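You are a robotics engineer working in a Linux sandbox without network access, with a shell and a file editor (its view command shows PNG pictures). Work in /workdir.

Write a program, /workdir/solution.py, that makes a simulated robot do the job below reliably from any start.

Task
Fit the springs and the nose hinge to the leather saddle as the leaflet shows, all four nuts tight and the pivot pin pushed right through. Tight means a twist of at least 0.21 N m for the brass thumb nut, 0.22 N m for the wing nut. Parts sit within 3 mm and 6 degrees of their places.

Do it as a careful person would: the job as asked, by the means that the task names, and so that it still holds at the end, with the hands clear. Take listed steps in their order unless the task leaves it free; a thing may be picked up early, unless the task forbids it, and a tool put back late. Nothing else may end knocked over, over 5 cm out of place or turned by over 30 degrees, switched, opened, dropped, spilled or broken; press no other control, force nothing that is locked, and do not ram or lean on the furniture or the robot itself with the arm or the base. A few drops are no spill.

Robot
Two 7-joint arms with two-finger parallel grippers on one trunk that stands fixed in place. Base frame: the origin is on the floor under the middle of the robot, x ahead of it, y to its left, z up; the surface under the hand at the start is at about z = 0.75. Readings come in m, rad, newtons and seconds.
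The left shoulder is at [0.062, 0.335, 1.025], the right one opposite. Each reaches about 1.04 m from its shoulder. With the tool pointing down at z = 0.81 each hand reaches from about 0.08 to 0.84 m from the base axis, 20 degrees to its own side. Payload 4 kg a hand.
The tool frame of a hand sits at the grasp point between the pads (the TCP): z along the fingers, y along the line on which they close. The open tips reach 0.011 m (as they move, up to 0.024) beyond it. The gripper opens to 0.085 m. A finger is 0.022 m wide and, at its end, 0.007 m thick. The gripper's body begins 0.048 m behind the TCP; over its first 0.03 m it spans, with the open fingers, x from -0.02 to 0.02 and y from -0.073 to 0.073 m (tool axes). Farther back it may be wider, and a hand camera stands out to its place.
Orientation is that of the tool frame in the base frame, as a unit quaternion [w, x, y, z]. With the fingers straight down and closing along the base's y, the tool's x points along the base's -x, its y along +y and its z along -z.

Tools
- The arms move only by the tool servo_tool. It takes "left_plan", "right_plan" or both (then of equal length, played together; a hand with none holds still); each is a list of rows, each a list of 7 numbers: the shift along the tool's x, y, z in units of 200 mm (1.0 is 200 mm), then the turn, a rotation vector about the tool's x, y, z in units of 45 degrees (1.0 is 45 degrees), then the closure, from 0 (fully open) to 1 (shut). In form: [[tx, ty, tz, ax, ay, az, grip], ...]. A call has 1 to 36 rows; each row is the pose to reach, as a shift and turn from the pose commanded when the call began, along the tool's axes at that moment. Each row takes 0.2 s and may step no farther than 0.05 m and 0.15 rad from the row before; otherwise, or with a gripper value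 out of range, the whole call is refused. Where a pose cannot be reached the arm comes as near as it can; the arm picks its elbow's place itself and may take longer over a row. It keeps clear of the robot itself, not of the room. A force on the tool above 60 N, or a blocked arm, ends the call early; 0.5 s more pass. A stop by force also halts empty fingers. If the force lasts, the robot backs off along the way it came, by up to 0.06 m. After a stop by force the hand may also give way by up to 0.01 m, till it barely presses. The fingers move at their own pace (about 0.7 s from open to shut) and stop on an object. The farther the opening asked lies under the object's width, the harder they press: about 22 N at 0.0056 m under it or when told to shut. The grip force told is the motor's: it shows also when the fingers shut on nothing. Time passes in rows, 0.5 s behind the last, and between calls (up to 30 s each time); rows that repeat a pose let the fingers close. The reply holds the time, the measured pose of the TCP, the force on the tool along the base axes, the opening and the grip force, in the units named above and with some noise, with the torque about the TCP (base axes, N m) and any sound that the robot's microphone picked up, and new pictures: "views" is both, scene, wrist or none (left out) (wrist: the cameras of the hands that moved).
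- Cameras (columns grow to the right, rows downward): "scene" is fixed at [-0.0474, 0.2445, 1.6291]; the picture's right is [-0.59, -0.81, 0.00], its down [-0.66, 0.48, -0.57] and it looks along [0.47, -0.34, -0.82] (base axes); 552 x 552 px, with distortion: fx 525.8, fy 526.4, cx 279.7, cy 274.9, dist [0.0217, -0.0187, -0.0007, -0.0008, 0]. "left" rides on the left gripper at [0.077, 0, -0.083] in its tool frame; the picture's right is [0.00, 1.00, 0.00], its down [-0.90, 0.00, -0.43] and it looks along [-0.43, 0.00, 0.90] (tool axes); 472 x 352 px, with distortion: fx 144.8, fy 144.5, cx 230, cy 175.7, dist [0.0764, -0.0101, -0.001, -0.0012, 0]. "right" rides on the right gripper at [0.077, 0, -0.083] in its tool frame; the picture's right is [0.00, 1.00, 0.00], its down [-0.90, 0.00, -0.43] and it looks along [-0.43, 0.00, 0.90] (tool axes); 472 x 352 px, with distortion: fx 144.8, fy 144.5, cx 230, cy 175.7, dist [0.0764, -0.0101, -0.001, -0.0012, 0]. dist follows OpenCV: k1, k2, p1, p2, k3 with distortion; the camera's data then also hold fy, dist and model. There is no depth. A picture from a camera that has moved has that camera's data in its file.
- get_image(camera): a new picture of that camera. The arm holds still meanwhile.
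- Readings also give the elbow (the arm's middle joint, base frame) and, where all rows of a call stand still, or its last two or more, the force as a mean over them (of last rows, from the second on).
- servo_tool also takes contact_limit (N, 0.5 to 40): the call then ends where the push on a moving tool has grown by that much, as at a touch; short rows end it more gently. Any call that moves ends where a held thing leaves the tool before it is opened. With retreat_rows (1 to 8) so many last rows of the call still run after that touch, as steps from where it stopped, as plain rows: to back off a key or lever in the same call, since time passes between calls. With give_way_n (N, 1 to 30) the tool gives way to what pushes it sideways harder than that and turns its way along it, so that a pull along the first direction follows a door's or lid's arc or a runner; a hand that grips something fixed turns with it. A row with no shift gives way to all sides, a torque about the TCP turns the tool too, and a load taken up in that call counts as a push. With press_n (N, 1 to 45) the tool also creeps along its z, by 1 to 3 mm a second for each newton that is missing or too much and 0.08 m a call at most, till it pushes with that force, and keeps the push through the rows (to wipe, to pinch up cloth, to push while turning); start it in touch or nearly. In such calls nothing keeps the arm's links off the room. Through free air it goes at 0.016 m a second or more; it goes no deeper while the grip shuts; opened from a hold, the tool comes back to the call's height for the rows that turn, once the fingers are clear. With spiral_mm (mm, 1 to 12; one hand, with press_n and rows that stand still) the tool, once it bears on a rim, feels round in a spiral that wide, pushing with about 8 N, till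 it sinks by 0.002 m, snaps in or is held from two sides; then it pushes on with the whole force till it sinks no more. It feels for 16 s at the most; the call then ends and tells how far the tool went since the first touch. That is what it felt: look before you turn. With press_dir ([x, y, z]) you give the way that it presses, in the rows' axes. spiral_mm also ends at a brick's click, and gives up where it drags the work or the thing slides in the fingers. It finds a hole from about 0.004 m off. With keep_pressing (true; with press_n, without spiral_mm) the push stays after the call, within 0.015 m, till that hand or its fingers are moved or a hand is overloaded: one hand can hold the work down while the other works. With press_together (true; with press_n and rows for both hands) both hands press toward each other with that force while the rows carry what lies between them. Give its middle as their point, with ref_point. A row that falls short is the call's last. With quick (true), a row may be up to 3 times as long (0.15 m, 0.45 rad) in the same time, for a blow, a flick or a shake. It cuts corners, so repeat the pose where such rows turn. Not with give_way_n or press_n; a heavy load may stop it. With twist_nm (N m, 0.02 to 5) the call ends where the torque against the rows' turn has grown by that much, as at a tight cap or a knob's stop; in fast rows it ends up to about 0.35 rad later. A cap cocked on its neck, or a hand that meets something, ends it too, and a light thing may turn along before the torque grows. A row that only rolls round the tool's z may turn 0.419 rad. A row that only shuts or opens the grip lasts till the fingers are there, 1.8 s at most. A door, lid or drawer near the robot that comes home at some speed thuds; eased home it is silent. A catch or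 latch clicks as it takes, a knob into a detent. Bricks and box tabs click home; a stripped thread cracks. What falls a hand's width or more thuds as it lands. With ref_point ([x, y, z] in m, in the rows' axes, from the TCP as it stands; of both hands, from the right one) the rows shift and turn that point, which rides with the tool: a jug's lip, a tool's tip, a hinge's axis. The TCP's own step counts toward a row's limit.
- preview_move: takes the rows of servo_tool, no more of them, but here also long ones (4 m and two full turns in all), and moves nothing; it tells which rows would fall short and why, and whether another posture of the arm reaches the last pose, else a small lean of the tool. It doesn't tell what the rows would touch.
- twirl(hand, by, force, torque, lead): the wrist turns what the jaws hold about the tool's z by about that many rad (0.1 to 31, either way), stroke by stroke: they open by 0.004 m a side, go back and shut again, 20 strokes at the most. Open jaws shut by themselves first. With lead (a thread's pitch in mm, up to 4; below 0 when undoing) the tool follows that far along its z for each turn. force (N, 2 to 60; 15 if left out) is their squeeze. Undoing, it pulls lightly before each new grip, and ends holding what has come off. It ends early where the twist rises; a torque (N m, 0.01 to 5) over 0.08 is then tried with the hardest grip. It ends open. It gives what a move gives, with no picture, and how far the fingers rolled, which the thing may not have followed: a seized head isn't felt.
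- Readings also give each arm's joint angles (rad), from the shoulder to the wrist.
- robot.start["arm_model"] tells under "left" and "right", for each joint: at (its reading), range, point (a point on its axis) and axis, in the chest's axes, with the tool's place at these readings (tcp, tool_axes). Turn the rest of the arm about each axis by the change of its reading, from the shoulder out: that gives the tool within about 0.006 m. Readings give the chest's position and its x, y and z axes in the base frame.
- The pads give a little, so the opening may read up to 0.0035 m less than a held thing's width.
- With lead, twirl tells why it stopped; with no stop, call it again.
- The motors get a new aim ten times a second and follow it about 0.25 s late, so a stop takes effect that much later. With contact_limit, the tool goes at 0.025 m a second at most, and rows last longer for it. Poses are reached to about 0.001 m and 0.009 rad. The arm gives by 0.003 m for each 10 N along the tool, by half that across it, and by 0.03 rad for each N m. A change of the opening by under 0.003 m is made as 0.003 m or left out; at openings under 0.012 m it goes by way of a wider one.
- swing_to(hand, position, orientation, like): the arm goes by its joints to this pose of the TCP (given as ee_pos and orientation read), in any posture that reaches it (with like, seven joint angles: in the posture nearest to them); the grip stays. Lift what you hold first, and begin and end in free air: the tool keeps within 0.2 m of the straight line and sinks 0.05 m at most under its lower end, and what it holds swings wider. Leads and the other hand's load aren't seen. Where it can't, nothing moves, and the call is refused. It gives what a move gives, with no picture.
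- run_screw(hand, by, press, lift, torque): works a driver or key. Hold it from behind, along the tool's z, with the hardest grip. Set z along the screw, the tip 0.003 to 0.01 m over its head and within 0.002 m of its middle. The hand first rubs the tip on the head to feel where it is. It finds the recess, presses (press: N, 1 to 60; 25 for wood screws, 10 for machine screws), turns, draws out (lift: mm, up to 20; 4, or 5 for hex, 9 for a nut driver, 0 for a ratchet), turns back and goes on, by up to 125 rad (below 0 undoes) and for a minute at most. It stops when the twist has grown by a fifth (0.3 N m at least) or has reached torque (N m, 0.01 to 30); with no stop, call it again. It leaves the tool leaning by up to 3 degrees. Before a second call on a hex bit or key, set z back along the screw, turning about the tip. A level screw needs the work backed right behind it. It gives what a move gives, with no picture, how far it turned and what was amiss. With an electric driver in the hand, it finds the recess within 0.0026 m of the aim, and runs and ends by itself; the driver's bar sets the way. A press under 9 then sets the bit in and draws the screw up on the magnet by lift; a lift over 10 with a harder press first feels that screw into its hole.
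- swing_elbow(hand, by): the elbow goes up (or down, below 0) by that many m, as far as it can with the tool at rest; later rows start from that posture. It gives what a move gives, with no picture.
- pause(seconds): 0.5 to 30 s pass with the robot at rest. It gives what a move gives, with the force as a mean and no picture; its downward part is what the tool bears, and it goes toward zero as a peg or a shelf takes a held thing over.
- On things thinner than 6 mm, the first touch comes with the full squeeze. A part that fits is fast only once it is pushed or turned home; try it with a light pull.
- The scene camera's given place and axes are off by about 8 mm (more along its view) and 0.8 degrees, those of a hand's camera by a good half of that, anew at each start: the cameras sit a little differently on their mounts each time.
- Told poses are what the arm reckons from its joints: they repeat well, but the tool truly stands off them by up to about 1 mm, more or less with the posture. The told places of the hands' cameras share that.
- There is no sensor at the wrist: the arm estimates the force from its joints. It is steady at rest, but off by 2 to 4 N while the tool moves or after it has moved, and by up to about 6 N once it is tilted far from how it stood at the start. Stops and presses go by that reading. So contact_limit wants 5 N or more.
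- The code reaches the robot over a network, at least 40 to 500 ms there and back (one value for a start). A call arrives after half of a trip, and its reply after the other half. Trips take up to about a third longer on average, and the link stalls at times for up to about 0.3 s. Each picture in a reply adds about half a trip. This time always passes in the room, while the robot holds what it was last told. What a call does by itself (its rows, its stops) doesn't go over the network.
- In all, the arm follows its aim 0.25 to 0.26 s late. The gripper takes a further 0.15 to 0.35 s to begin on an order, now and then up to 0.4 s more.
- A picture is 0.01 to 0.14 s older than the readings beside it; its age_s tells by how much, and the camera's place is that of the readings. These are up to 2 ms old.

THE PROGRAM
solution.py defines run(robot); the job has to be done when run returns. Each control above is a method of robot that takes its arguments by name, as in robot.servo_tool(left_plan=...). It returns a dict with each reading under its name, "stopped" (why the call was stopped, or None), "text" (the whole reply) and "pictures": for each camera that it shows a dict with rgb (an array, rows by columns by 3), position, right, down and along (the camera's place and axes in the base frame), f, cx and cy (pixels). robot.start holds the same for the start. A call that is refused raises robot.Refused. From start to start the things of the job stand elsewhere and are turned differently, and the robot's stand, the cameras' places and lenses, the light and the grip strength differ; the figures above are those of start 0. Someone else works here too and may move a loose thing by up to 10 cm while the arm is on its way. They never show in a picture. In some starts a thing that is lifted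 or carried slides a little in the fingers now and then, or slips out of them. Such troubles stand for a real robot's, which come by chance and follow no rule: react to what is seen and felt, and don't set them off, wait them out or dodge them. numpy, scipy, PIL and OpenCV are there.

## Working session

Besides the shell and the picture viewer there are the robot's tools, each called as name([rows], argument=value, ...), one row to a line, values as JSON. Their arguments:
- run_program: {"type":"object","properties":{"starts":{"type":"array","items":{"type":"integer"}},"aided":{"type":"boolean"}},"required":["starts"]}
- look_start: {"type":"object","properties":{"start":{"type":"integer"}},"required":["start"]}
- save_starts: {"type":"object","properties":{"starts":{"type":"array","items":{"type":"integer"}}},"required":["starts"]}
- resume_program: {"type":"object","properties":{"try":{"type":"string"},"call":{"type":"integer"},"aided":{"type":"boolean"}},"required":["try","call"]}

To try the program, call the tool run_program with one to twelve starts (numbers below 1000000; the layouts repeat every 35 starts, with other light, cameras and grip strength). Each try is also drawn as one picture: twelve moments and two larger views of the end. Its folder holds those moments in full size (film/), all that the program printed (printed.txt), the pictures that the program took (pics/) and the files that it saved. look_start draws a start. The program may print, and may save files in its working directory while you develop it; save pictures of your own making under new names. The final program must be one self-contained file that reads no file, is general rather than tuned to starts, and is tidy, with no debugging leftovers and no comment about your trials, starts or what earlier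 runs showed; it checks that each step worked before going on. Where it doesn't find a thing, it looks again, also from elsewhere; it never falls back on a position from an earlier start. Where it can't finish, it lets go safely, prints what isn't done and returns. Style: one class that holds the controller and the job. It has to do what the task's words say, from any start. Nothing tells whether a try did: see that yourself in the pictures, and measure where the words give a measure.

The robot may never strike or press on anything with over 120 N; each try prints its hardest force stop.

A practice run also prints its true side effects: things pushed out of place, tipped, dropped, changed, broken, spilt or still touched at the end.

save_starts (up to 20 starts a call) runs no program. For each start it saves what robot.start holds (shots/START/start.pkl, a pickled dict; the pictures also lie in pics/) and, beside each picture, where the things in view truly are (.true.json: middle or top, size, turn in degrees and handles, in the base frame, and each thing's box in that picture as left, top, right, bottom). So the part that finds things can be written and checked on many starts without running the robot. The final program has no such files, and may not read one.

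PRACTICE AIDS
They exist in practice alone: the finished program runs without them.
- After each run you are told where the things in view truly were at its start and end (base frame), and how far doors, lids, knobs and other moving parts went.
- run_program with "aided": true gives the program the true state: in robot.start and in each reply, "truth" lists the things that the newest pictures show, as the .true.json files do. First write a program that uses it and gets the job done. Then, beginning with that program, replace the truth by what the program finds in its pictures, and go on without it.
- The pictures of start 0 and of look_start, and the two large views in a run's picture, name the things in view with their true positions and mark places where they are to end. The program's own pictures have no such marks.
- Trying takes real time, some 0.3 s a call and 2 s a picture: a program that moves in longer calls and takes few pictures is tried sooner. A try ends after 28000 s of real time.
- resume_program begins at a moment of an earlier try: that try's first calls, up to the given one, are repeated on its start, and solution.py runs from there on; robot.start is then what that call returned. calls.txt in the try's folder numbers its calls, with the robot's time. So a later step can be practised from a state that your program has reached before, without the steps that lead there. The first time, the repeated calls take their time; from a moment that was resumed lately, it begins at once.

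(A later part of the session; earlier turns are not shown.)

```bash
cd /workdir; cat src/f_job.py | tail -n +341
```

```text
        plan = None if part.lost else self.plan_for(part, seat, arm)
        for _ in self.arms:
            arm = plan.arm if plan else arm
            self.locate(arm, part, spin)
            plan = self.plan_for(part, seat, arm)
            if not plan or plan.arm is arm:
                break
        return plan

    def free_up(self, part, seat, spin):
        """Moves the neighbour that keeps the hands from a part or, failing that, pushes the part into the open."""
        arm = self.arm_nearest(middle_of(part))
        neighbours = neighbours_of(part, self.scene(arm, part))
        unhindered = neighbours and self.plan_for(part, seat, arm, neighbours)
        if unhindered:
            hand = hand_at(unhindered.hold.width + unhindered.spare).in_view
            plan = self.prepare(min(neighbours, key=lambda each: gap_to(hand, unhindered.pick, cloud_of([each]))), None, spin)
            if plan:
                return self.carry_out(plan)
        self.shove(arm, part)

    def shove(self, arm, part):
        cost, pose, sweep = plan_shove(arm, part, self.scene(arm, part))
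        if cost == np.inf:
            raise RuntimeError(f'there is no way to take the {part.kind.name}')
        self.make_room_for(arm)
        self.travel(arm, raised(pose, 0.05))
        self.set_opening(arm, 0)
        if self.push(arm, pose, 2) > 0.5 * MM:
            self.move(arm, raised(arm.aim, MM))
        self.push(arm, shift(sweep) @ arm.aim)
        self.move(arm, shift(0.03 * Z - 0.2 * sweep) @ arm.aim, 5)
        part.pose = shift(SHOVE * unit(sweep)) @ part.pose

    def carry_out(self, plan):
        self.make_room_for(plan.arm)
        self.take(plan)
        if plan.seat:
            self.fit_part(plan.arm)
        else:
            self.put_down(plan.arm, plan.goal)

    def take(self, plan):
        arm, part, hold = plan.arm, plan.part, plan.hold
        out = way_out(plan.pick)
        self.travel(arm, shift(0.065 * out) @ plan.pick)
        self.set_opening(arm, hold.width + plan.spare)
        self.move(arm, shift(0.035 * out) @ plan.pick, 10)
        if not part.steady and has_moved(part, self.look(arm)):
            part.doubted = True
            raise RuntimeError(f'the {part.kind.name} seems to have moved')
        part.failed_picks.append(plan.pick)
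        if self.push(arm, plan.pick, 2) > 2 * MM:
            raise RuntimeError(f'the fingers met something beside the {part.kind.name}')
        if not hold.sure and abs(part.pose[2, 1]) > 0.12 and lowest(hand_at(hold.width).pads, plan.pick) < foot_of(part) + 4 * MM:
            self.push(arm, raised(plan.pick, -6 * MM), 0.5)
            self.move(arm, raised(arm.aim, tip_reach(hold.width) - tip_reach(arm.opening) + 0.5 * MM))
        if not hold.least - 4 * MM < self.set_opening(arm, 0) < hold.width + 3 * MM:
            self.set_opening(arm, hold.width + plan.spare)
            raise RuntimeError(f'the fingers did not close properly on the {part.kind.name}')
        plan.ideal, plan.grasp = plan.grasp, plan.grasp @ nudge(step_between(plan.pick, self.measured(arm)) * [1, 0, 1, 0, 0, 0])
        arm.load, part.failed_picks = plan, []
        if part.kind is WASHER and part.pose[2, 2] > 0.99 and hover_gap(part, self.scene(arm)) > 4 * MM:
            self.things.append(thing_at(PEG, shift(*middle_of(part)[:2], TABLE)))
        self.move(arm, shift(0.035 * out) @ plan.pick, 7)

    def let_go(self, arm):
        load, arm.load = arm.load, None
        self.set_opening(arm, load.hold.width + 8 * MM)
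        self.move(arm, shift(0.03 * way_out(arm.aim)) @ arm.aim, 10)

    def check_load(self, arm, view):
        """Notes where a part has slid in the fingers."""
        load = arm.load
        if load.hold.sure:
            pose = view.tool @ inverse(load.grasp)
            seen = part_in_hand(load.part.kind, pose, view)
            if seen is not None:
                load.grasp = inverse(seen) @ view.tool

    def put_down(self, arm, goal):
        load = arm.load
        self.travel(arm, raised(goal @ load.grasp, 0.03))
        self.check_load(arm, self.look(arm))
        self.move(arm, raised(goal @ load.grasp, 0.02), 10)
        short = self.push(arm, raised(goal @ load.grasp, -8 * MM))
        load.part.pose = raised(goal, short - 8 * MM)
        self.let_go(arm)

    def lay_aside(self, arm):
        """Puts a held part down on a free spot, or else back where it was taken."""
        load, others = arm.load, self.scene(arm)
        load.seat, origin = None, load.pick @ inverse(load.ideal)
        spots = free_spots(load.part.kind, others, self.outline, [arm], arm.aim[:3, 3])
        goals = [goal for attitude in (load.goal, origin) for goal in resting_goals(load.part.kind, attitude, spots)]
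        _, goal, _ = best_goal(load, with_turning(goals, arm.aim, load.grasp), surroundings(others, None))
        self.put_down(arm, origin if goal is None else goal)

    def insert(self, arm, seat, goal):
        """Feels a held part into its seat, trying to all sides where it is blocked.

        A part that is well in and goes no farther has most likely slid in the fingers; a picture has to tell.
        """
        load = arm.load
        beyond, leeway = (4 * MM, 3 * MM) if seat.kind is PIN else (0, 2 * MM) if load.fall else (2 * MM, 1.8 * MM)
        height, times_in = seat.length + MM, 0
        for offset in PECKS:
            self.move(arm, goal @ shift(offset + (height + 3 * MM) * Z) @ load.grasp, 5)
            short = self.push(arm, goal @ shift(offset + (load.fall - beyond) * Z) @ load.grasp) - beyond
            height = load.fall + short
            times_in += height < min(seat.length - 8 * MM, load.fall + 10 * MM)
            if short < leeway or times_in == 7:
                return
            self.move(arm, shift(3 * MM * goal[:3, 2]) @ arm.aim, 5)
        self.move(arm, goal @ shift((height + 3 * MM) * Z) @ load.grasp, 5)
        self.move(arm, goal @ shift((seat.length + 20 * MM) * Z) @ load.grasp, 5)
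        raise RuntimeError(f'the {seat.name} does not go in')

    def fit_part(self, arm):
        load = arm.load
        seat, place = load.seat, inverse(arm.saddle) @ load.goal
        hover = place @ shift((seat.length + 12 * MM) * Z)
        for _ in range(3):
            self.travel(arm, arm.saddle @ hover @ load.grasp, ROLL_ROOM if seat.twist else 0)
            view = self.look(arm)
            self.check_load(arm, view)
            self.track_saddle(arm, view)
            if np.abs(step_between(arm.aim, arm.saddle @ hover @ load.grasp)).max() < 12:
                break
        else:
            raise RuntimeError('the saddle or the part does not stay in its place')
        if self.reading(arm, 'grip_width') < load.hold.width - 4 * MM:
            raise RuntimeError(f'the {seat.kind.name} has turned in the fingers')
        goal, seat.arm, seat.part, seat.grasp = arm.saddle @ place, arm, load.part, load.ideal
        if seat.twist:
            pose = self.start_nut(arm, seat, goal) @ seat.grasp
            self.note_filled(seat)
            return self.tighten(arm, seat, pose)
        self.insert(arm, seat, goal)
        if seat.kind is HINGE:
            self.wedge_hinge(arm, goal)
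        load.part.pose = goal
        self.let_go(arm)
        if self.is_seated(arm, seat, [self.look(arm)]):
            self.note_filled(seat)

    def note_filled(self, seat):
        self.things = [thing for thing in self.things if thing is not seat.part]
        seat.filled, seat.done, self.decoys = True, not seat.twist, []

    def wedge_hinge(self, arm, goal):
        """The hinge is nose-heavy; drawn toward the nose, its holes catch on the studs and it stays level."""
        self.move(arm, raised(arm.aim, MM))
        self.move(arm, shift(-1.8 * MM * goal[:3, 0]) @ arm.aim)
        self.move(arm, raised(arm.aim, -MM))

    # ------------------------------------------------------------ nuts

    def start_nut(self, arm, seat, goal):
        """Feels a held nut onto its stud, gives it a first turn and lets go; returns the pose it then has."""
        load, top = arm.load, -np.inf
        beside = 3.5 * MM * load.grasp[:3, 1]
        for offset in [beside, *PECKS]:
            self.move(arm, goal @ shift(offset + (seat.length + 4 * MM) * Z) @ load.grasp, 5)
            height = self.push(arm, goal @ shift(offset + (seat.length - 7 * MM) * Z) @ load.grasp)
            top = max(top, height)
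            if MM < height < top - 1.2 * MM:
                break
            self.move(arm, goal @ shift(offset + (seat.length + 4 * MM) * Z) @ load.grasp, 5)
        else:
            raise RuntimeError(f'the {seat.name} does not find the thread')
        nut = raised(arm.aim @ inverse(load.grasp), -0.7 * MM)
        poses = [screwed(nut, degrees) for degrees in np.linspace(0, FIRST_TURN, 32)]
        steps = [step_between(arm.aim, pose @ load.grasp) for pose in poses[:16]]
        self.play(arm, steps, [0] * 16)
        steps = [step_between(arm.aim, pose @ load.grasp) for pose in poses[16:]]
        self.play(arm, steps, [0] * 16)
        arm.load, seat.to_go = None, seat.length - 2 * MM - PITCH * FIRST_TURN / 360
        self.set_opening(arm, STROKES[seat.kind.name][1])
        return raised(poses[-1], 0.7 * MM)

    def tighten(self, arm, seat, pose):
        """Runs a started nut down, stroke by stroke, from the tool pose at which its last turn ended."""
        stroke, opening = STROKES[seat.kind.name]
        while not seat.done and seat.to_go > (-1 if seat.kind is THUMB_NUT else -5) * MM:
            self.move(arm, rolled_like(pose, arm.aim))
            self.roll(arm, pose @ turn(Z, -stroke), -1)
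            try:
                if abs(self.set_opening(arm, 0) - seat.kind.grips[0].width) > 5 * MM:
                    raise RuntimeError(f'the fingers lost the {seat.name}')
                pose = raised(pose, -np.clip(seat.to_go, 0, PITCH * stroke / 360))
                seat.to_go -= PITCH * stroke / 360
                seat.done = self.turn_nut(arm, seat, pose)
            finally:
                self.set_opening(arm, opening)
        if seat.kind is THUMB_NUT:
            seat.done = self.pinch_tight(arm, seat, pose)
        if not seat.done:
            raise RuntimeError(f'the {seat.name} does not get tight')
        self.move(arm, raised(arm.aim, 0.035), 10)

    def turn_nut(self, arm, seat, pose):
        """One stroke; returns whether it ended with the nut tight."""
        for _ in range(4):
            if self.roll(arm, pose, 1, 23 if seat.to_go > MM else 6, twist_nm=0.35):
                return False
            if seat.to_go < 2 * MM and (seat.kind is THUMB_NUT or self.wrench(arm)):
                return seat.kind is WING_NUT
        raise RuntimeError(f'the {seat.name} binds on its way down')

    def regain_nut(self, seat):
        """Finds a started nut on its stud again, and goes on with it."""
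        arm, views = seat.arm, self.look_at_seat(seat)
        goal = arm.saddle @ seat.pose
        seen = max((fit(seat.kind, goal @ turn(Z, spin) @ shift(share * seat.length * Z), views, (1, 1, 3, 1, 1, 10))
                    for spin in range(0, 180, 20) for share in (0, 0.4, 0.8)), key=score_of)
        if seen.score < 0.15:
            seat.filled, seat.part.pose, seat.part.lost = False, goal, True
            self.things.append(seat.part)
            raise RuntimeError(f'the {seat.name} has come off')
        change = inverse(goal) @ seen.pose
        seat.to_go = max(change[2, 3], 0)
        nut = goal @ shift(seat.to_go * Z) @ turn(Z, heading(change[:, 0]))
        poses = [nut @ turn(Z, spin) @ seat.grasp for spin in range(0, 360, seat.kind.period or 15)]
        stroke, opening = STROKES[seat.kind.name]
        pose = next((pose for pose in poses if posture(arm, pose, stroke) is not None), poses[0])
        self.travel(arm, raised(pose, 0.035), stroke)
        self.set_opening(arm, opening)
        if self.push(arm, pose, 2) > 2 * MM:
            raise RuntimeError(f'the fingers met something beside the {seat.name}')
        self.roll(arm, pose @ turn(Z, stroke), 1)
        self.tighten(arm, seat, pose @ turn(Z, stroke))

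    def wrench(self, arm):
        """Turns on in small steps; returns whether the twist at rest rose well over what is asked."""
        for _ in range(16):
            self.play(arm, np.tile([0, 0, 0, 0, 0, 3.0], (3, 1)), [0] * 3)
            if self.reading(arm, 'moment')[2] > 0.55:
                return True
        return False

    def pinch_tight(self, arm, seat, pose):
        """Turns a seated round nut as hard as the pads can; returns whether that is more than is asked."""
        for torque in (1.45 * seat.twist, 1.2 * seat.twist, 1.05 * seat.twist):
            self.move(arm, rolled_like(pose, arm.aim))
            self.readings = self.robot.twirl(hand=arm.side, by=3, force=60, torque=torque, lead=PITCH / MM)
            arm.aim, arm.opening = self.measured(arm), self.reading(arm, 'grip_width')
            if 'rose to the torque' in self.readings['text']:
                return True
        return False

    # ------------------------------------------------------------ the whole

    def withdraw(self):
        """Frees and lifts both hands after a setback."""
        for arm in self.arms:
            try:
                if abs(self.joints(arm)[6]) > arm.limits[6] - 3:
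                    self.glide(arm, [0, 0, 0, 0, 0, -15 * np.sign(self.joints(arm)[6])])
                if arm.aim[2, 3] < TABLE + 0.2:
                    self.move(arm, shift(0.03 * way_out(arm.aim)) @ arm.aim, 10)
                if arm.load:
                    self.lay_aside(arm)
            except self.setbacks as setback:
                print(f'While withdrawing: {setback}.')

    def advance(self, seat, attempt):
        """One step toward having a seat done."""
        spin = (0, 0, 30, -30)[attempt % 4]
        for arm in self.arms:
            if arm.load:
                self.lay_aside(arm)
        if seat.filled:
            return self.regain_nut(seat)
        if seat.part and not seat.twist and self.is_seated(seat.arm, seat, self.look_at_seat(seat, spin)):
            return self.note_filled(seat)
        if seat.kind is BLOCK and (seat.part or not seat.arm):
            seat.part = None
            self.measure_clevis(spin)
        seat.part = None
        parts = [thing for thing in self.things if thing.kind is seat.kind]
        if not parts:
            return self.survey_again(spin)
        place = (self.arms[0].saddle @ seat.pose)[:3, 3]
        part = min(parts, key=lambda part: (part.tries // 5, not part.tries, np.linalg.norm(middle_of(part) - place)))
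        part.tries += 1
        plan = self.prepare(part, seat, spin)
        if plan:
            self.carry_out(plan)
        else:
            self.free_up(part, seat, spin)

    def fill(self, seat):
        for attempt in range(ATTEMPTS):
            try:
                self.advance(seat, attempt)
            except self.setbacks as setback:
                print(f'{seat.name}: {setback}.')
                self.withdraw()
            if seat.done:
                return
        raise RuntimeError(f'the {seat.name} could not be fitted')

    def work(self):
        try:
            self.survey()
            for seat in self.seats:
                self.fill(seat)
            for arm in self.arms:
                self.park(arm)
        except self.setbacks as setback:
            print(f'Giving up: {setback}.')
            self.withdraw()
        missing = [seat.name for seat in self.seats if not seat.done]
        print('Not done: ' + ', '.join(missing) + '.' if missing else 'All parts are fitted and all four nuts are tight.')


def run(robot):
    SaddleFitter(robot).work()
```

```bash
cd /workdir; cat src/e_plan.py src/c_arm.py
```

```text
# ---------------------------------------------------------------- planning grasps

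SHOVE = 0.02


def cloud_of(things, focus=None):
    """Points on things; away from the focus they are thinned out."""
    clouds = [np.zeros((1, 3))]
    for thing in things:
        skin, edges = apply(thing.pose, thing.kind.body.skin), apply(thing.pose, thing.kind.body.points)
        points = np.vstack([skin, edges[thing.kind.body.sharp]])
        close = np.zeros(len(points), bool) if focus is None else np.linalg.norm(points - focus, axis=1) < 0.07
        clouds += [points[close], points[~close][::7], apply(thing.pose, thing.kind.corners[::3])]
    return np.vstack(clouds)


def surroundings(things, focus):
    """What a hand has to keep clear of: well known ground, which the pads may come close to, and the rest."""
    ground = cloud_of([thing for thing in things if not thing.loose], focus)
    loose = cloud_of([thing for thing in things if thing.loose], focus)
    return Record(ground=ground, loose=loose, all=np.vstack([ground, loose]))


def room_round(pose, opening, points, load=None):
    """The least distance of a hand and its load from the table and from points."""
    hand = hand_at(opening)
    shapes = [(hand.pads, pose), (hand.rest, pose)] + ([(load.part.kind.body, pose @ inverse(load.grasp))] if load else [])
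    return min(min(gap_to(shape, at, points, 0.05), lowest(shape, at) - TABLE) for shape, at in shapes)


def way_out(pose):
    """The steepest way up that keeps a part between the pads untouched."""
    return unit(Z - pose[:3, 1] * pose[2, 1])


def tilt_cost(tilts):
    return np.where(tilts < 76, 0.25 * tilts + 0.4 * np.maximum(0, tilts - 45), np.inf)


def crowding(arm, pose, width, spare, scene, ways, roll_room=0):
    """A cost for how tight it is to grip or let go at a pose and to leave along ways; infinite where it cannot be done."""
    hand = hand_at(width, width + spare)
    if not within_reach(arm, pose) or lowest(hand.pads, pose) < TABLE + MM or lowest(hand.rest, pose) < TABLE + 4 * MM:
        return np.inf
    poses = [pose] + [shift(way * share) @ pose for way in ways for share in (0.4, 1)]
    gap, beside = 10 * MM, gap_to(hand.pads, raised(pose, 4 * MM), scene.ground, 5 * MM)
    for each in poses:
        if (beside < 1.8 * MM or (gap := gap_to(hand.pads, each, scene.loose, gap)) < 2.5 * MM
                or gap_to(hand.pads, each, scene.ground, 2 * MM) < MM
                or (gap := gap_to(hand.rest, each, scene.all, gap)) < 2.5 * MM):
            return np.inf
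    postures = [posture(arm, each, roll_room) for each in poses[::2]]
    if any(joints is None for joints in postures):
        return np.inf
    wrist, forearm_twist = arm.shoulder + span_to(arm, pose), max(abs(joints[4]) for joints in postures)
    return (2 * (10 - gap / MM) + 3 * (5 - beside / MM) ** 2 + 200 * max(0, 0.24 - wrist[0])
            + 0.15 * max(0, forearm_twist - (15 if roll_room else 60)))


def pad_placings(hold):
    """Tool poses, before any spin, at which the pads cover enough of a grip's bearing, with their costs."""
    corners = prism(plate(-PAD_HALF_WIDTH, PAD_HALF_WIDTH, -PAD_LENGTH, 0), 0, 0, 1)
    for tilt, across, depth in itertools.product(range(-170, 181, 10), range(-9, 10, 3), np.arange(1, 21, 1.25)):
        tips = tool_pose(hold.bearing.mean(0), 0, tilt) @ shift(across * MM, 0, depth * MM)
        x, _, z = apply(inverse(tips), hold.bearing).T
        inside = np.minimum(PAD_HALF_WIDTH - np.abs(x), np.minimum(-z, z + PAD_LENGTH))
        if (inside > 0).mean() > 0.45 and apply(tips, corners)[:, 2].min() >= hold.floor:
            cost = 30 * (inside <= 0).mean() - 4 * np.minimum(inside / MM, 5).mean() + 0.2 * (abs(across) + depth)
            yield tips @ shift(0, 0, -tip_reach(hold.width)), cost


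def rivets_in_sight(arm, pose):
    view = Record(**{**vars(arm.view), 'pose': pose @ inverse(arm.view.tool) @ arm.view.pose})
    pixels = project(view, apply(arm.saddle, RIVETS))
    return (in_picture(view, pixels) & (pixels[:, 1] < 195)).sum()


def lean_for(part_kind, grasps):
    return np.clip(tilt_of(grasps) - 50, 0, part_kind.lean)


def eased(part_kind, grasp):
    """An upright part, leant on its foot so that the hand need not tilt so far."""
    pose = turn(unit(np.cross(grasp[:3, 2], -Z)), lean_for(part_kind, grasp))
    return raised(pose, -apply(pose, part_kind.corners)[:, 2].min())


def best_goal(plan, goals, scene):
    """The cost, part pose and free fall of the easiest way to bring a grasped part to one of the goals."""
    arm, seat, grasp = plan.arm, plan.seat, plan.grasp
    if seat:
        goals = [(cost + 3 * max(0, 12 - rivets_in_sight(arm, goal @ shift(seat.length * Z) @ grasp)), goal)
                 for cost, goal in goals if tilt_of(goal @ grasp) < seat.steepest]
    else:
        leant = eased(plan.part.kind, grasp)
        goals = [(cost + 0.4 * angle_between(leant[:3, 2], Z), goal @ leant) if goal[2, 2] > 0.999 else (cost, goal)
                 for cost, goal in goals]
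    best = np.inf, None, 0
    for cost, goal in sorted(((cost + tilt_cost(tilt_of(goal @ grasp)), goal) for cost, goal in goals), key=first):
        for fall in np.arange(0, seat.free_fall + 1e-6, 4 * MM) if seat else [0]:
            if cost + 0.15 * fall / MM < best[0]:
                pose = goal @ shift(fall * Z) @ grasp
                ways = [0.03 * way_out(pose)] + ([goal[:3, 2] * (seat.length + 0.012 - fall)] if seat else [])
                tight = crowding(arm, pose, plan.hold.width, 8 * MM, scene, ways, ROLL_ROOM if seat and seat.twist else 0)
                best = min(best, (cost + 0.15 * fall / MM + tight, goal, fall), key=first)
    return best


def with_turning(goals, tool, grasp):
    """The goals, made dearer by how far the hand has to turn for them."""
    return [(cost + 0.03 * np.linalg.norm(step_between(tool, goal @ grasp)[3:]), goal) for cost, goal in goals]


def grasps_of(hold):
    """All tool poses, in the part's frame, that take a grip, and their costs."""
    hold.placings = hold.placings or [np.array(column) for column in zip(*pad_placings(hold))]
    placings, costs = hold.placings
    middle = shift(hold.bearing.mean(0))
    return (np.vstack([hold.frame @ middle @ turn(Z, spin) @ inverse(middle) @ placings for spin in hold.spins]),
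            np.tile(costs, len(hold.spins)) + hold.cost)


def picks_of(arm, part, hold, ground, goals, seat):
    """The cheapest ways to put the pads on a part, and a sample of the others, each with the least cost of its ending."""
    grasps, costs = grasps_of(hold)
    rolls = not hold.sure and abs(part.pose[2, 0]) > 0.8
    poses = [part.pose if part.kind.period and not rolls else unrolled(part.pose)]
    if part.kind.reversible:
        poses.append(poses[0] @ shift(part.kind.middle) @ ON_HEAD @ shift(-part.kind.middle))
    if seat and seat.twist:
        costs = np.where((tilt_of(grasps) < 1) & (np.abs(grasps[:, :2, 3]).max(1) < 0.1 * MM), costs, np.inf)
    if goals[0][1][2, 2] > 0.999 and not seat:
        endings = tilt_cost(tilt_of(grasps) - lean_for(part.kind, grasps))
    else:
        tilts = np.min([tilt_of(goal @ grasps) for _, goal in goals[:24]], 0)
        endings = tilt_cost(np.where(tilts < seat.steepest, tilts, 180) if seat else tilts)
    for pose in poses:
        picks, hand = pose @ grasps, hand_at(hold.width)
        heights = lowest(hand.pads, picks) - ground
        totals = costs + (4 * (heights / MM + tilt_cost(tilt_of(picks))) if rolls else tilt_cost(tilt_of(picks)))
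        for failed in part.failed_picks:
            totals = totals + 25 * (np.abs((picks[:, :3, 1:3] * failed[:3, 1:3]).sum(1)).min(1) > 0.9)
        order = np.flatnonzero((totals + endings < np.inf) & (heights > 0) & within_reach(arm, picks))
        order = order[lowest(hand.rest, picks[order]) > ground + 4 * MM]
        order = order[np.argsort((totals + endings)[order])]
        for k in np.r_[order[:400], order[400::len(order) // 2400 * 2 + 1]]:
            yield Record(cost=totals[k], ending=endings[k], arm=arm, part=part, seat=seat, hold=hold,
                         pick=picks[k].copy(), grasp=grasps[k].copy())


def plan_transfer(arm, part, goals, others, seat=None):
    """The easiest way for an arm to take a part and bring it to one of the goals (cost, pose); None if there is none."""
    if not goals or seat and seat.twist and part.pose[2, 2] < 0.998:
        return None
    here = surroundings(others, middle_of(part))
    there = surroundings(others, goals[0][1][:3, 3] if seat else None)
    itself = cloud_of([part], middle_of(part))
    ground = max(min(foot_of(part), surface_under(middle_of(part)[None], others)[0]), TABLE)
    options = [option for hold in part.kind.grips if hold.sure or not seat
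               for option in picks_of(arm, part, hold, ground, goals, seat)]
    best, endings = Record(cost=np.inf), collections.defaultdict(dict)
    for option in sorted(options, key=lambda option: option.cost + option.ending):
        pick, width = option.pick, option.hold.width
        held = inverse(option.grasp)[:3, 0 if part.kind.period else 2:].round(4)
        alike, place = endings[width, *held[:, :-1].ravel()], tuple(held[:, -1])
        ending = alike.get(place, min(alike.values()) if len(alike) > 40 else option.ending)
        if option.cost + ending >= best.cost - 2:
            continue
        for spare, cramped in ((7 * MM, 12), (14 * MM, 0)):
            cost = option.cost + cramped + crowding(arm, pick, width, spare, here, [0.035 * way_out(pick)])
            if cost - cramped + ending >= best.cost:
                break
            if cost + ending < best.cost and gap_to(hand_at(width + spare).rest, pick, itself) > 2 * MM:
                if place not in alike:
                    alike[place] = best_goal(option, goals, there)[0]
                if cost + alike[place] < best.cost:
                    best = Record(**{**vars(option), 'cost': cost + alike[place], 'spare': spare})
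    if best.cost == np.inf:
        return None
    _, best.goal, best.fall = best_goal(best, with_turning(goals, best.pick, best.grasp), there)
    return best


def plan_shove(arm, part, others):
    """A cost, a tool pose and a shift with which the shut fingertips push a part into the open."""
    skin, scene, middle = cloud_of([part])[1:], surroundings(others, middle_of(part)), middle_of(part)
    standing = cKDTree(scene.all[scene.all[:, 2] > foot_of(part) + 3 * MM, :2])
    options = [(np.inf, None, None)]
    for bearing in range(0, 360, 15):
        way = apply(turn(Z, bearing), X)
        gaps = [standing.query((skin + length * way)[:, :2])[0] for length in np.linspace(0, SHOVE, 4)]
        if min(gap.min() for gap in gaps) < min(gaps[0].min(), 5 * MM) - MM:
            continue
        behind = ((middle - skin) @ way).max() + 13 * MM
        sweep = (behind + SHOVE - 8 * MM) * way
        for height, lean, yaw in itertools.product(np.arange(foot_of(part), skin[:, 2].max() - 2 * MM, 2 * MM)[1:10],
                                                   (0, 10, 20), (bearing + 90, bearing - 90)):
            tips = tool_pose(np.r_[middle[:2], height] - behind * way, yaw)
            pose = leaning_out(arm, tips, lean) @ shift(-tip_reach(0) * Z)
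            tight = crowding(arm, pose, 0, 0, scene, [0.035 * Z, sweep, 0.7 * sweep])
            options.append((tight + lean + (height - gaps[-1].mean()) / MM, pose, sweep))
    return min(options, key=first)


def seat_goals(arm, seat):
    period = 15 if seat.twist else seat.kind.period or 15
    return [(0, arm.saddle @ seat.pose @ turn(Z, spin)) for spin in range(0, 360, period)]


def stance(part_kind):
    """How a part has to lie to be taken straight to its seat."""
    return ON_SIDE if part_kind is PIN else np.eye(4)


def reaches_seat(arm, seat, others):
    """Whether an arm could fill a seat if the part were handed to it."""
    handed = thing_at(seat.kind, shift(0.4, 0.4 * SIDES[arm.side], TABLE + 0.12) @ stance(seat.kind))
    return plan_transfer(arm, handed, seat_goals(arm, seat), others, seat) is not None


def neighbours_of(part, others):
    """The loose parts that may be in the way of taking a part, the nearest first."""
    skin = cKDTree(cloud_of([part])[1:])
    gaps = [(skin.query(cloud_of([other])[1:])[0].min(), other) for other in others if other.loose and other.kind.grips]
    return [other for gap, other in sorted(gaps, key=first) if gap < 0.06]


def free_spots(part_kind, things, outline, arms, near, apart=0):
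    """Roomy places within an outline, near a point but at least apart from it, that one of the arms reaches from above."""
    grid = level_grid(*np.c_[outline.min(0), outline.max(0)].ravel(), TABLE, 0.015).reshape(-1, 3)
    reach = np.linalg.norm((part_kind.corners - part_kind.middle)[:, :2], axis=1).max()
    reach = part_kind.radius if part_kind is PIN else reach
    grid[:, 2] = surface_under(grid, [thing for thing in things if thing.kind is BOARD], reach + 0.01)
    rooms, points = np.zeros(len(grid)), cloud_of(things)
    for level in np.unique(grid[:, 2]):
        standing = points[points[:, 2] > level + 3 * MM, :2]
        rooms[grid[:, 2] == level] = cKDTree(standing).query(grid[grid[:, 2] == level, :2])[0] - reach
    rooms[np.linalg.norm(grid - near, axis=1) < apart] = 0
    costs = 300 * np.maximum(0, 0.045 - rooms) + 10 * np.linalg.norm(grid - near, axis=1)
    spots = []
    for k in np.argsort(costs):
        if (len(spots) < 8 and rooms[k] > 0.018 and cv2.pointPolygonTest(outline, tuple(grid[k, :2]), True) > reach
                and all(np.linalg.norm(grid[k] - spot) > 0.05 for _, spot in spots)
                and any(posture(arm, tool_pose(grid[k] + 0.1 * Z, 0)) is not None for arm in arms)):
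            spots.append((costs[k] - costs.min(), grid[k]))
    return spots


def resting_goals(part_kind, attitude, spots):
    """Poses of a part in an attitude, turned any way about the vertical, on the spots."""
    goals = []
    for spin in (0,) if part_kind.period == 360 or abs(attitude[2, 2]) > 0.999 else (0, 180):
        pose = (unrolled(attitude) if part_kind.period == 0 or part_kind is WING_NUT else attitude) @ turn(Z, spin)
        pose = shift(-apply(pose, part_kind.middle)) @ pose
        pose = raised(pose, -apply(pose, part_kind.corners)[:, 2].min())
        goals += [(cost, shift(spot) @ turn(Z, yaw) @ pose) for cost, spot in spots for yaw in range(0, 360, 30)]
    return sorted(goals, key=first)


def handy_goals(part_kind, goals, others, arms):
    """Those goals at which a part is upright, or lies so that a hand can come from its top to stand it up."""
    points = cloud_of(others)

    def handy(goal):
        if goal[2, 2] > 0.9 or part_kind is PIN:
            return True
        pose = tool_pose(apply(goal, part_kind.middle), heading(-goal[:, 2]), -35) @ shift(-0.03 * Z)
        return any(posture(arm, pose) is not None for arm in arms) and gap_to(hand_at(0.05).rest, pose, points) > 5 * MM

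    return [(cost, goal) for cost, goal in goals if handy(goal)]
# ---------------------------------------------------------------- arms and hands

SIDES = {'left': 1, 'right': -1}
FULL_OPENING = 0.085
PAD_HALF_WIDTH, PAD_LENGTH = 0.011, 0.036


def tool_pose(position, yaw, tilt=0):
    """Fingers down, the camera toward yaw; a positive tilt lowers the camera's side."""
    return shift(position) @ turn(Z, yaw) @ turn(Y, tilt) @ turn(X, 180)


def tilt_of(poses):
    return np.degrees(np.arccos(np.clip(-poses[..., 2, 2], -1, 1)))


def plumb(pose):
    """The tool pose, turned the shortest way till the fingers point down."""
    return pose @ turn(unit(np.cross(pose[:3, 2], -Z)) @ pose[:3, :3], tilt_of(pose))


def rolled_like(pose, other):
    """A tool pose, turned about its own axis to the bearing of another."""
    return pose @ turn(Z, heading((inverse(pose) @ other)[:, 0]))


def raised(pose, height):
    return shift(0, 0, height) @ pose


def tip_reach(opening):
    """How far the fingertips, which swing on links, stand beyond the TCP."""
    return np.sqrt(0.055 ** 2 - (opening / 2 - 0.006) ** 2) - 0.0306


@functools.cache
def hand_shape(narrow, wide):
    """The room that a hand and its wrist take while the opening (whole mm) goes from narrow to wide."""
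    def finger(opening):
        y, z = opening / 2, tip_reach(opening * MM) / MM
        return [prism([(y, z), (y + 7.5, z), (y + 14, z - 37), (y, z - 37)], -11, 11, 0),
                prism([(y, z - 30), (y + 13, z - 28), (y + 31, z - 47), (y + 31, z - 58), (y, z - 52)], -14, 14, 0),
                prism([(y + 1, z - 39), (y + 14, z - 39), (y + 31, z - 51), (60 + y / 5, -60 - y * 0.7), (38, -90), (7, -80)],
                      -20, 20, 0)]

    links = [np.vstack(pair) for pair in zip(finger(narrow), finger(wide))]
    camera = apply(shift(77, 0, -83) @ turn(Y, -25), prism(plate(-15, 15, -18, 18), -32, 1))
    pieces = [link * [1, side, 1] for link in links for side in (1, -1)] + [
        prism(plate(-34, 34, -42, 42, 8, 8), -100, -60), camera, rod(47, -355, -100)[::2],
        prism(plate(0, 70, -47, 47), -185, -135), prism(plate(-56, 0, -16, 16), -130, -90)]
    hulls = [ConvexHull(np.unique(piece, axis=0) * MM) for piece in pieces]
    corners = [hull.points[hull.vertices] for hull in hulls]
    planes = [np.unique(hull.equations.round(6), axis=0) for hull in hulls]
    return Record(**{name: Record(pieces=corners[which], planes=planes[which])
                     for name, which in (('pads', slice(2)), ('rest', slice(2, None)), ('in_view', slice(7)))})


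def hand_at(narrow, wide=None):
    return hand_shape(round(float(narrow) / MM), round(float(wide or narrow) / MM))


def gap_to(shape, pose, points, enough=0.03):
    """The least distance, up to enough, from points to a shape of convex pieces at a pose."""
    local = apply(inverse(pose), points)
    corners = np.vstack(shape.pieces)
    local = local[((local > corners.min(0) - enough) & (local < corners.max(0) + enough)).all(1)]
    for piece, faces in zip(shape.pieces, shape.planes):
        near = local[((local > piece.min(0) - enough) & (local < piece.max(0) + enough)).all(1)]
        if len(near):
            enough = min(enough, (near @ faces[:, :3].T + faces[:, 3]).max(1).min())
    return enough


def lowest(shape, poses):
    corners = np.vstack(shape.pieces, dtype=np.float32)
    return (np.float32(poses[..., 2, :3]) @ corners.T).min(-1) + poses[..., 2, 3]


def arm_figures(start, side):
    """An arm as two links between a ball shoulder and a ball wrist, each of which turns about z, y and z."""
    model = start['arm_model'][side]
    points = np.array(model['point'])
    shoulder = np.r_[points[0, :2], points[1, 2]]
    return Record(side=side, shoulder=shoulder + start['chest position'],
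                  upper=np.linalg.norm(points[3] - shoulder), lower=np.linalg.norm(points[5] - points[3]),
                  hand=np.linalg.norm(model['tcp'] - points[5]), limits=np.degrees(model['range'])[:, 1],
                  signs=np.array([-SIDES[side], 1, SIDES[side], 1, SIDES[side], 1, SIDES[side]]))


def ball_angles(turns, branch):
    """The z-y-z angles of rotation matrices; branch gives the sign of the middle one."""
    return np.degrees(np.c_[np.arctan2(branch * turns[:, 1, 2], branch * turns[:, 0, 2]),
                            branch * np.arccos(np.clip(turns[:, 2, 2], -1, 1)),
                            np.arctan2(branch * turns[:, 2, 1], -branch * turns[:, 2, 0])])


def span_to(arm, poses):
    """The way from the shoulder to the wrist."""
    return poses[..., :3, 3] - arm.hand * poses[..., :3, 2] - arm.shoulder


def within_reach(arm, poses):
    lengths = np.linalg.norm(span_to(arm, poses), axis=-1)
    return (lengths > 0.27) & (lengths < arm.upper + arm.lower - 0.012)


def posture(arm, pose, roll_room=0):
    """Easy joint angles for a tool pose, leaving the last joint roll_room to turn on; None if out of reach."""
    if not within_reach(arm, pose):
        return None
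    span = span_to(arm, pose)
    length = np.linalg.norm(span)
    along = span / length
    up = unit(Z - along * along[2])
    swivel = np.tile(np.arange(-20, 71, 15), 2)
    branch = np.repeat([1, -1], len(swivel) // 2)
    foot = (arm.upper ** 2 - arm.lower ** 2 + length ** 2) / (2 * length)
    outward = (np.outer(np.cos(np.radians(swivel)), up)
               - np.outer(np.sin(np.radians(swivel)), SIDES[arm.side] * np.cross(along, up)))
    elbow = along * foot + outward * np.sqrt(arm.upper ** 2 - foot ** 2)
    upper, lower = unit(elbow), unit(span - elbow)
    hinge = unit(np.cross(upper, lower))
    at_shoulder = np.stack([np.cross(hinge, upper), hinge, upper], 2)
    at_wrist = np.stack([np.cross(hinge, lower), hinge, lower], 1) @ pose[:3, :3] * [-1, -1, 1]
    joints = np.c_[ball_angles(at_shoulder, np.where(at_shoulder[:, 2, 0] < 0, 1, -1)),
                   np.full(len(swivel), angle_between(upper[0], lower[0])), ball_angles(at_wrist, branch)]
    allowed = (np.abs(joints) < arm.limits - 7).all(1) & (joints[:, 6] + roll_room < arm.limits[6] - 7)
    strain = (np.abs(swivel - 10) + 2 * np.maximum(0, 25 - np.abs(joints[:, 5]))
              + np.maximum(0, np.abs(joints[:, 4]) - 60))
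    return joints[np.where(allowed, strain, np.inf).argmin()] if allowed.any() else None


def tool_at(arm, joints):
    """The tool pose for joint angles."""
    pose = shift(arm.shoulder)
    for axis, angle, link in zip((Z, Y, Z, Y, Z, Y, Z), joints, (0, 0, arm.upper, arm.lower, 0, 0, arm.hand)):
        pose = pose @ turn(axis, angle) @ shift(0, 0, link)
    return pose @ turn(Z, 180)


def line(a, b, count):
    """Evenly spaced poses after a, up to b."""
    step = step_between(a, b)
    return [a @ nudge(step * (i + 1) / count) for i in range(count)]


def leaning_out(arm, pose, degrees):
    """The pose turned about the TCP so that the wrist comes toward the shoulder."""
    axis = unit(np.cross(pose[:3, 3] - arm.shoulder, Z))
    return pose @ turn(axis @ pose[:3, :3], degrees)


def reachable(arm, pose, roll_room=0):
    """The pose, leaned and drawn toward or away from the shoulder as little as lets the arm take it; else None."""
    outward = unit(span_to(arm, pose) * [1, 1, 0])
    for distance, lean in itertools.product(sorted(np.arange(-0.3, 0.21, 0.02), key=abs), (0, 10, 20)):
        option = leaning_out(arm, shift(outward * distance) @ pose, lean)
        if posture(arm, option, roll_room) is not None:
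            return option
    return None


def at_level(arm, pose, level, roll_room=0):
    """The pose lifted to a level, if it is lower and the arm can get there."""
    lifted = reachable(arm, raised(pose, level - pose[2, 3]), roll_room) if level > pose[2, 3] else None
    return pose if lifted is None else lifted
```

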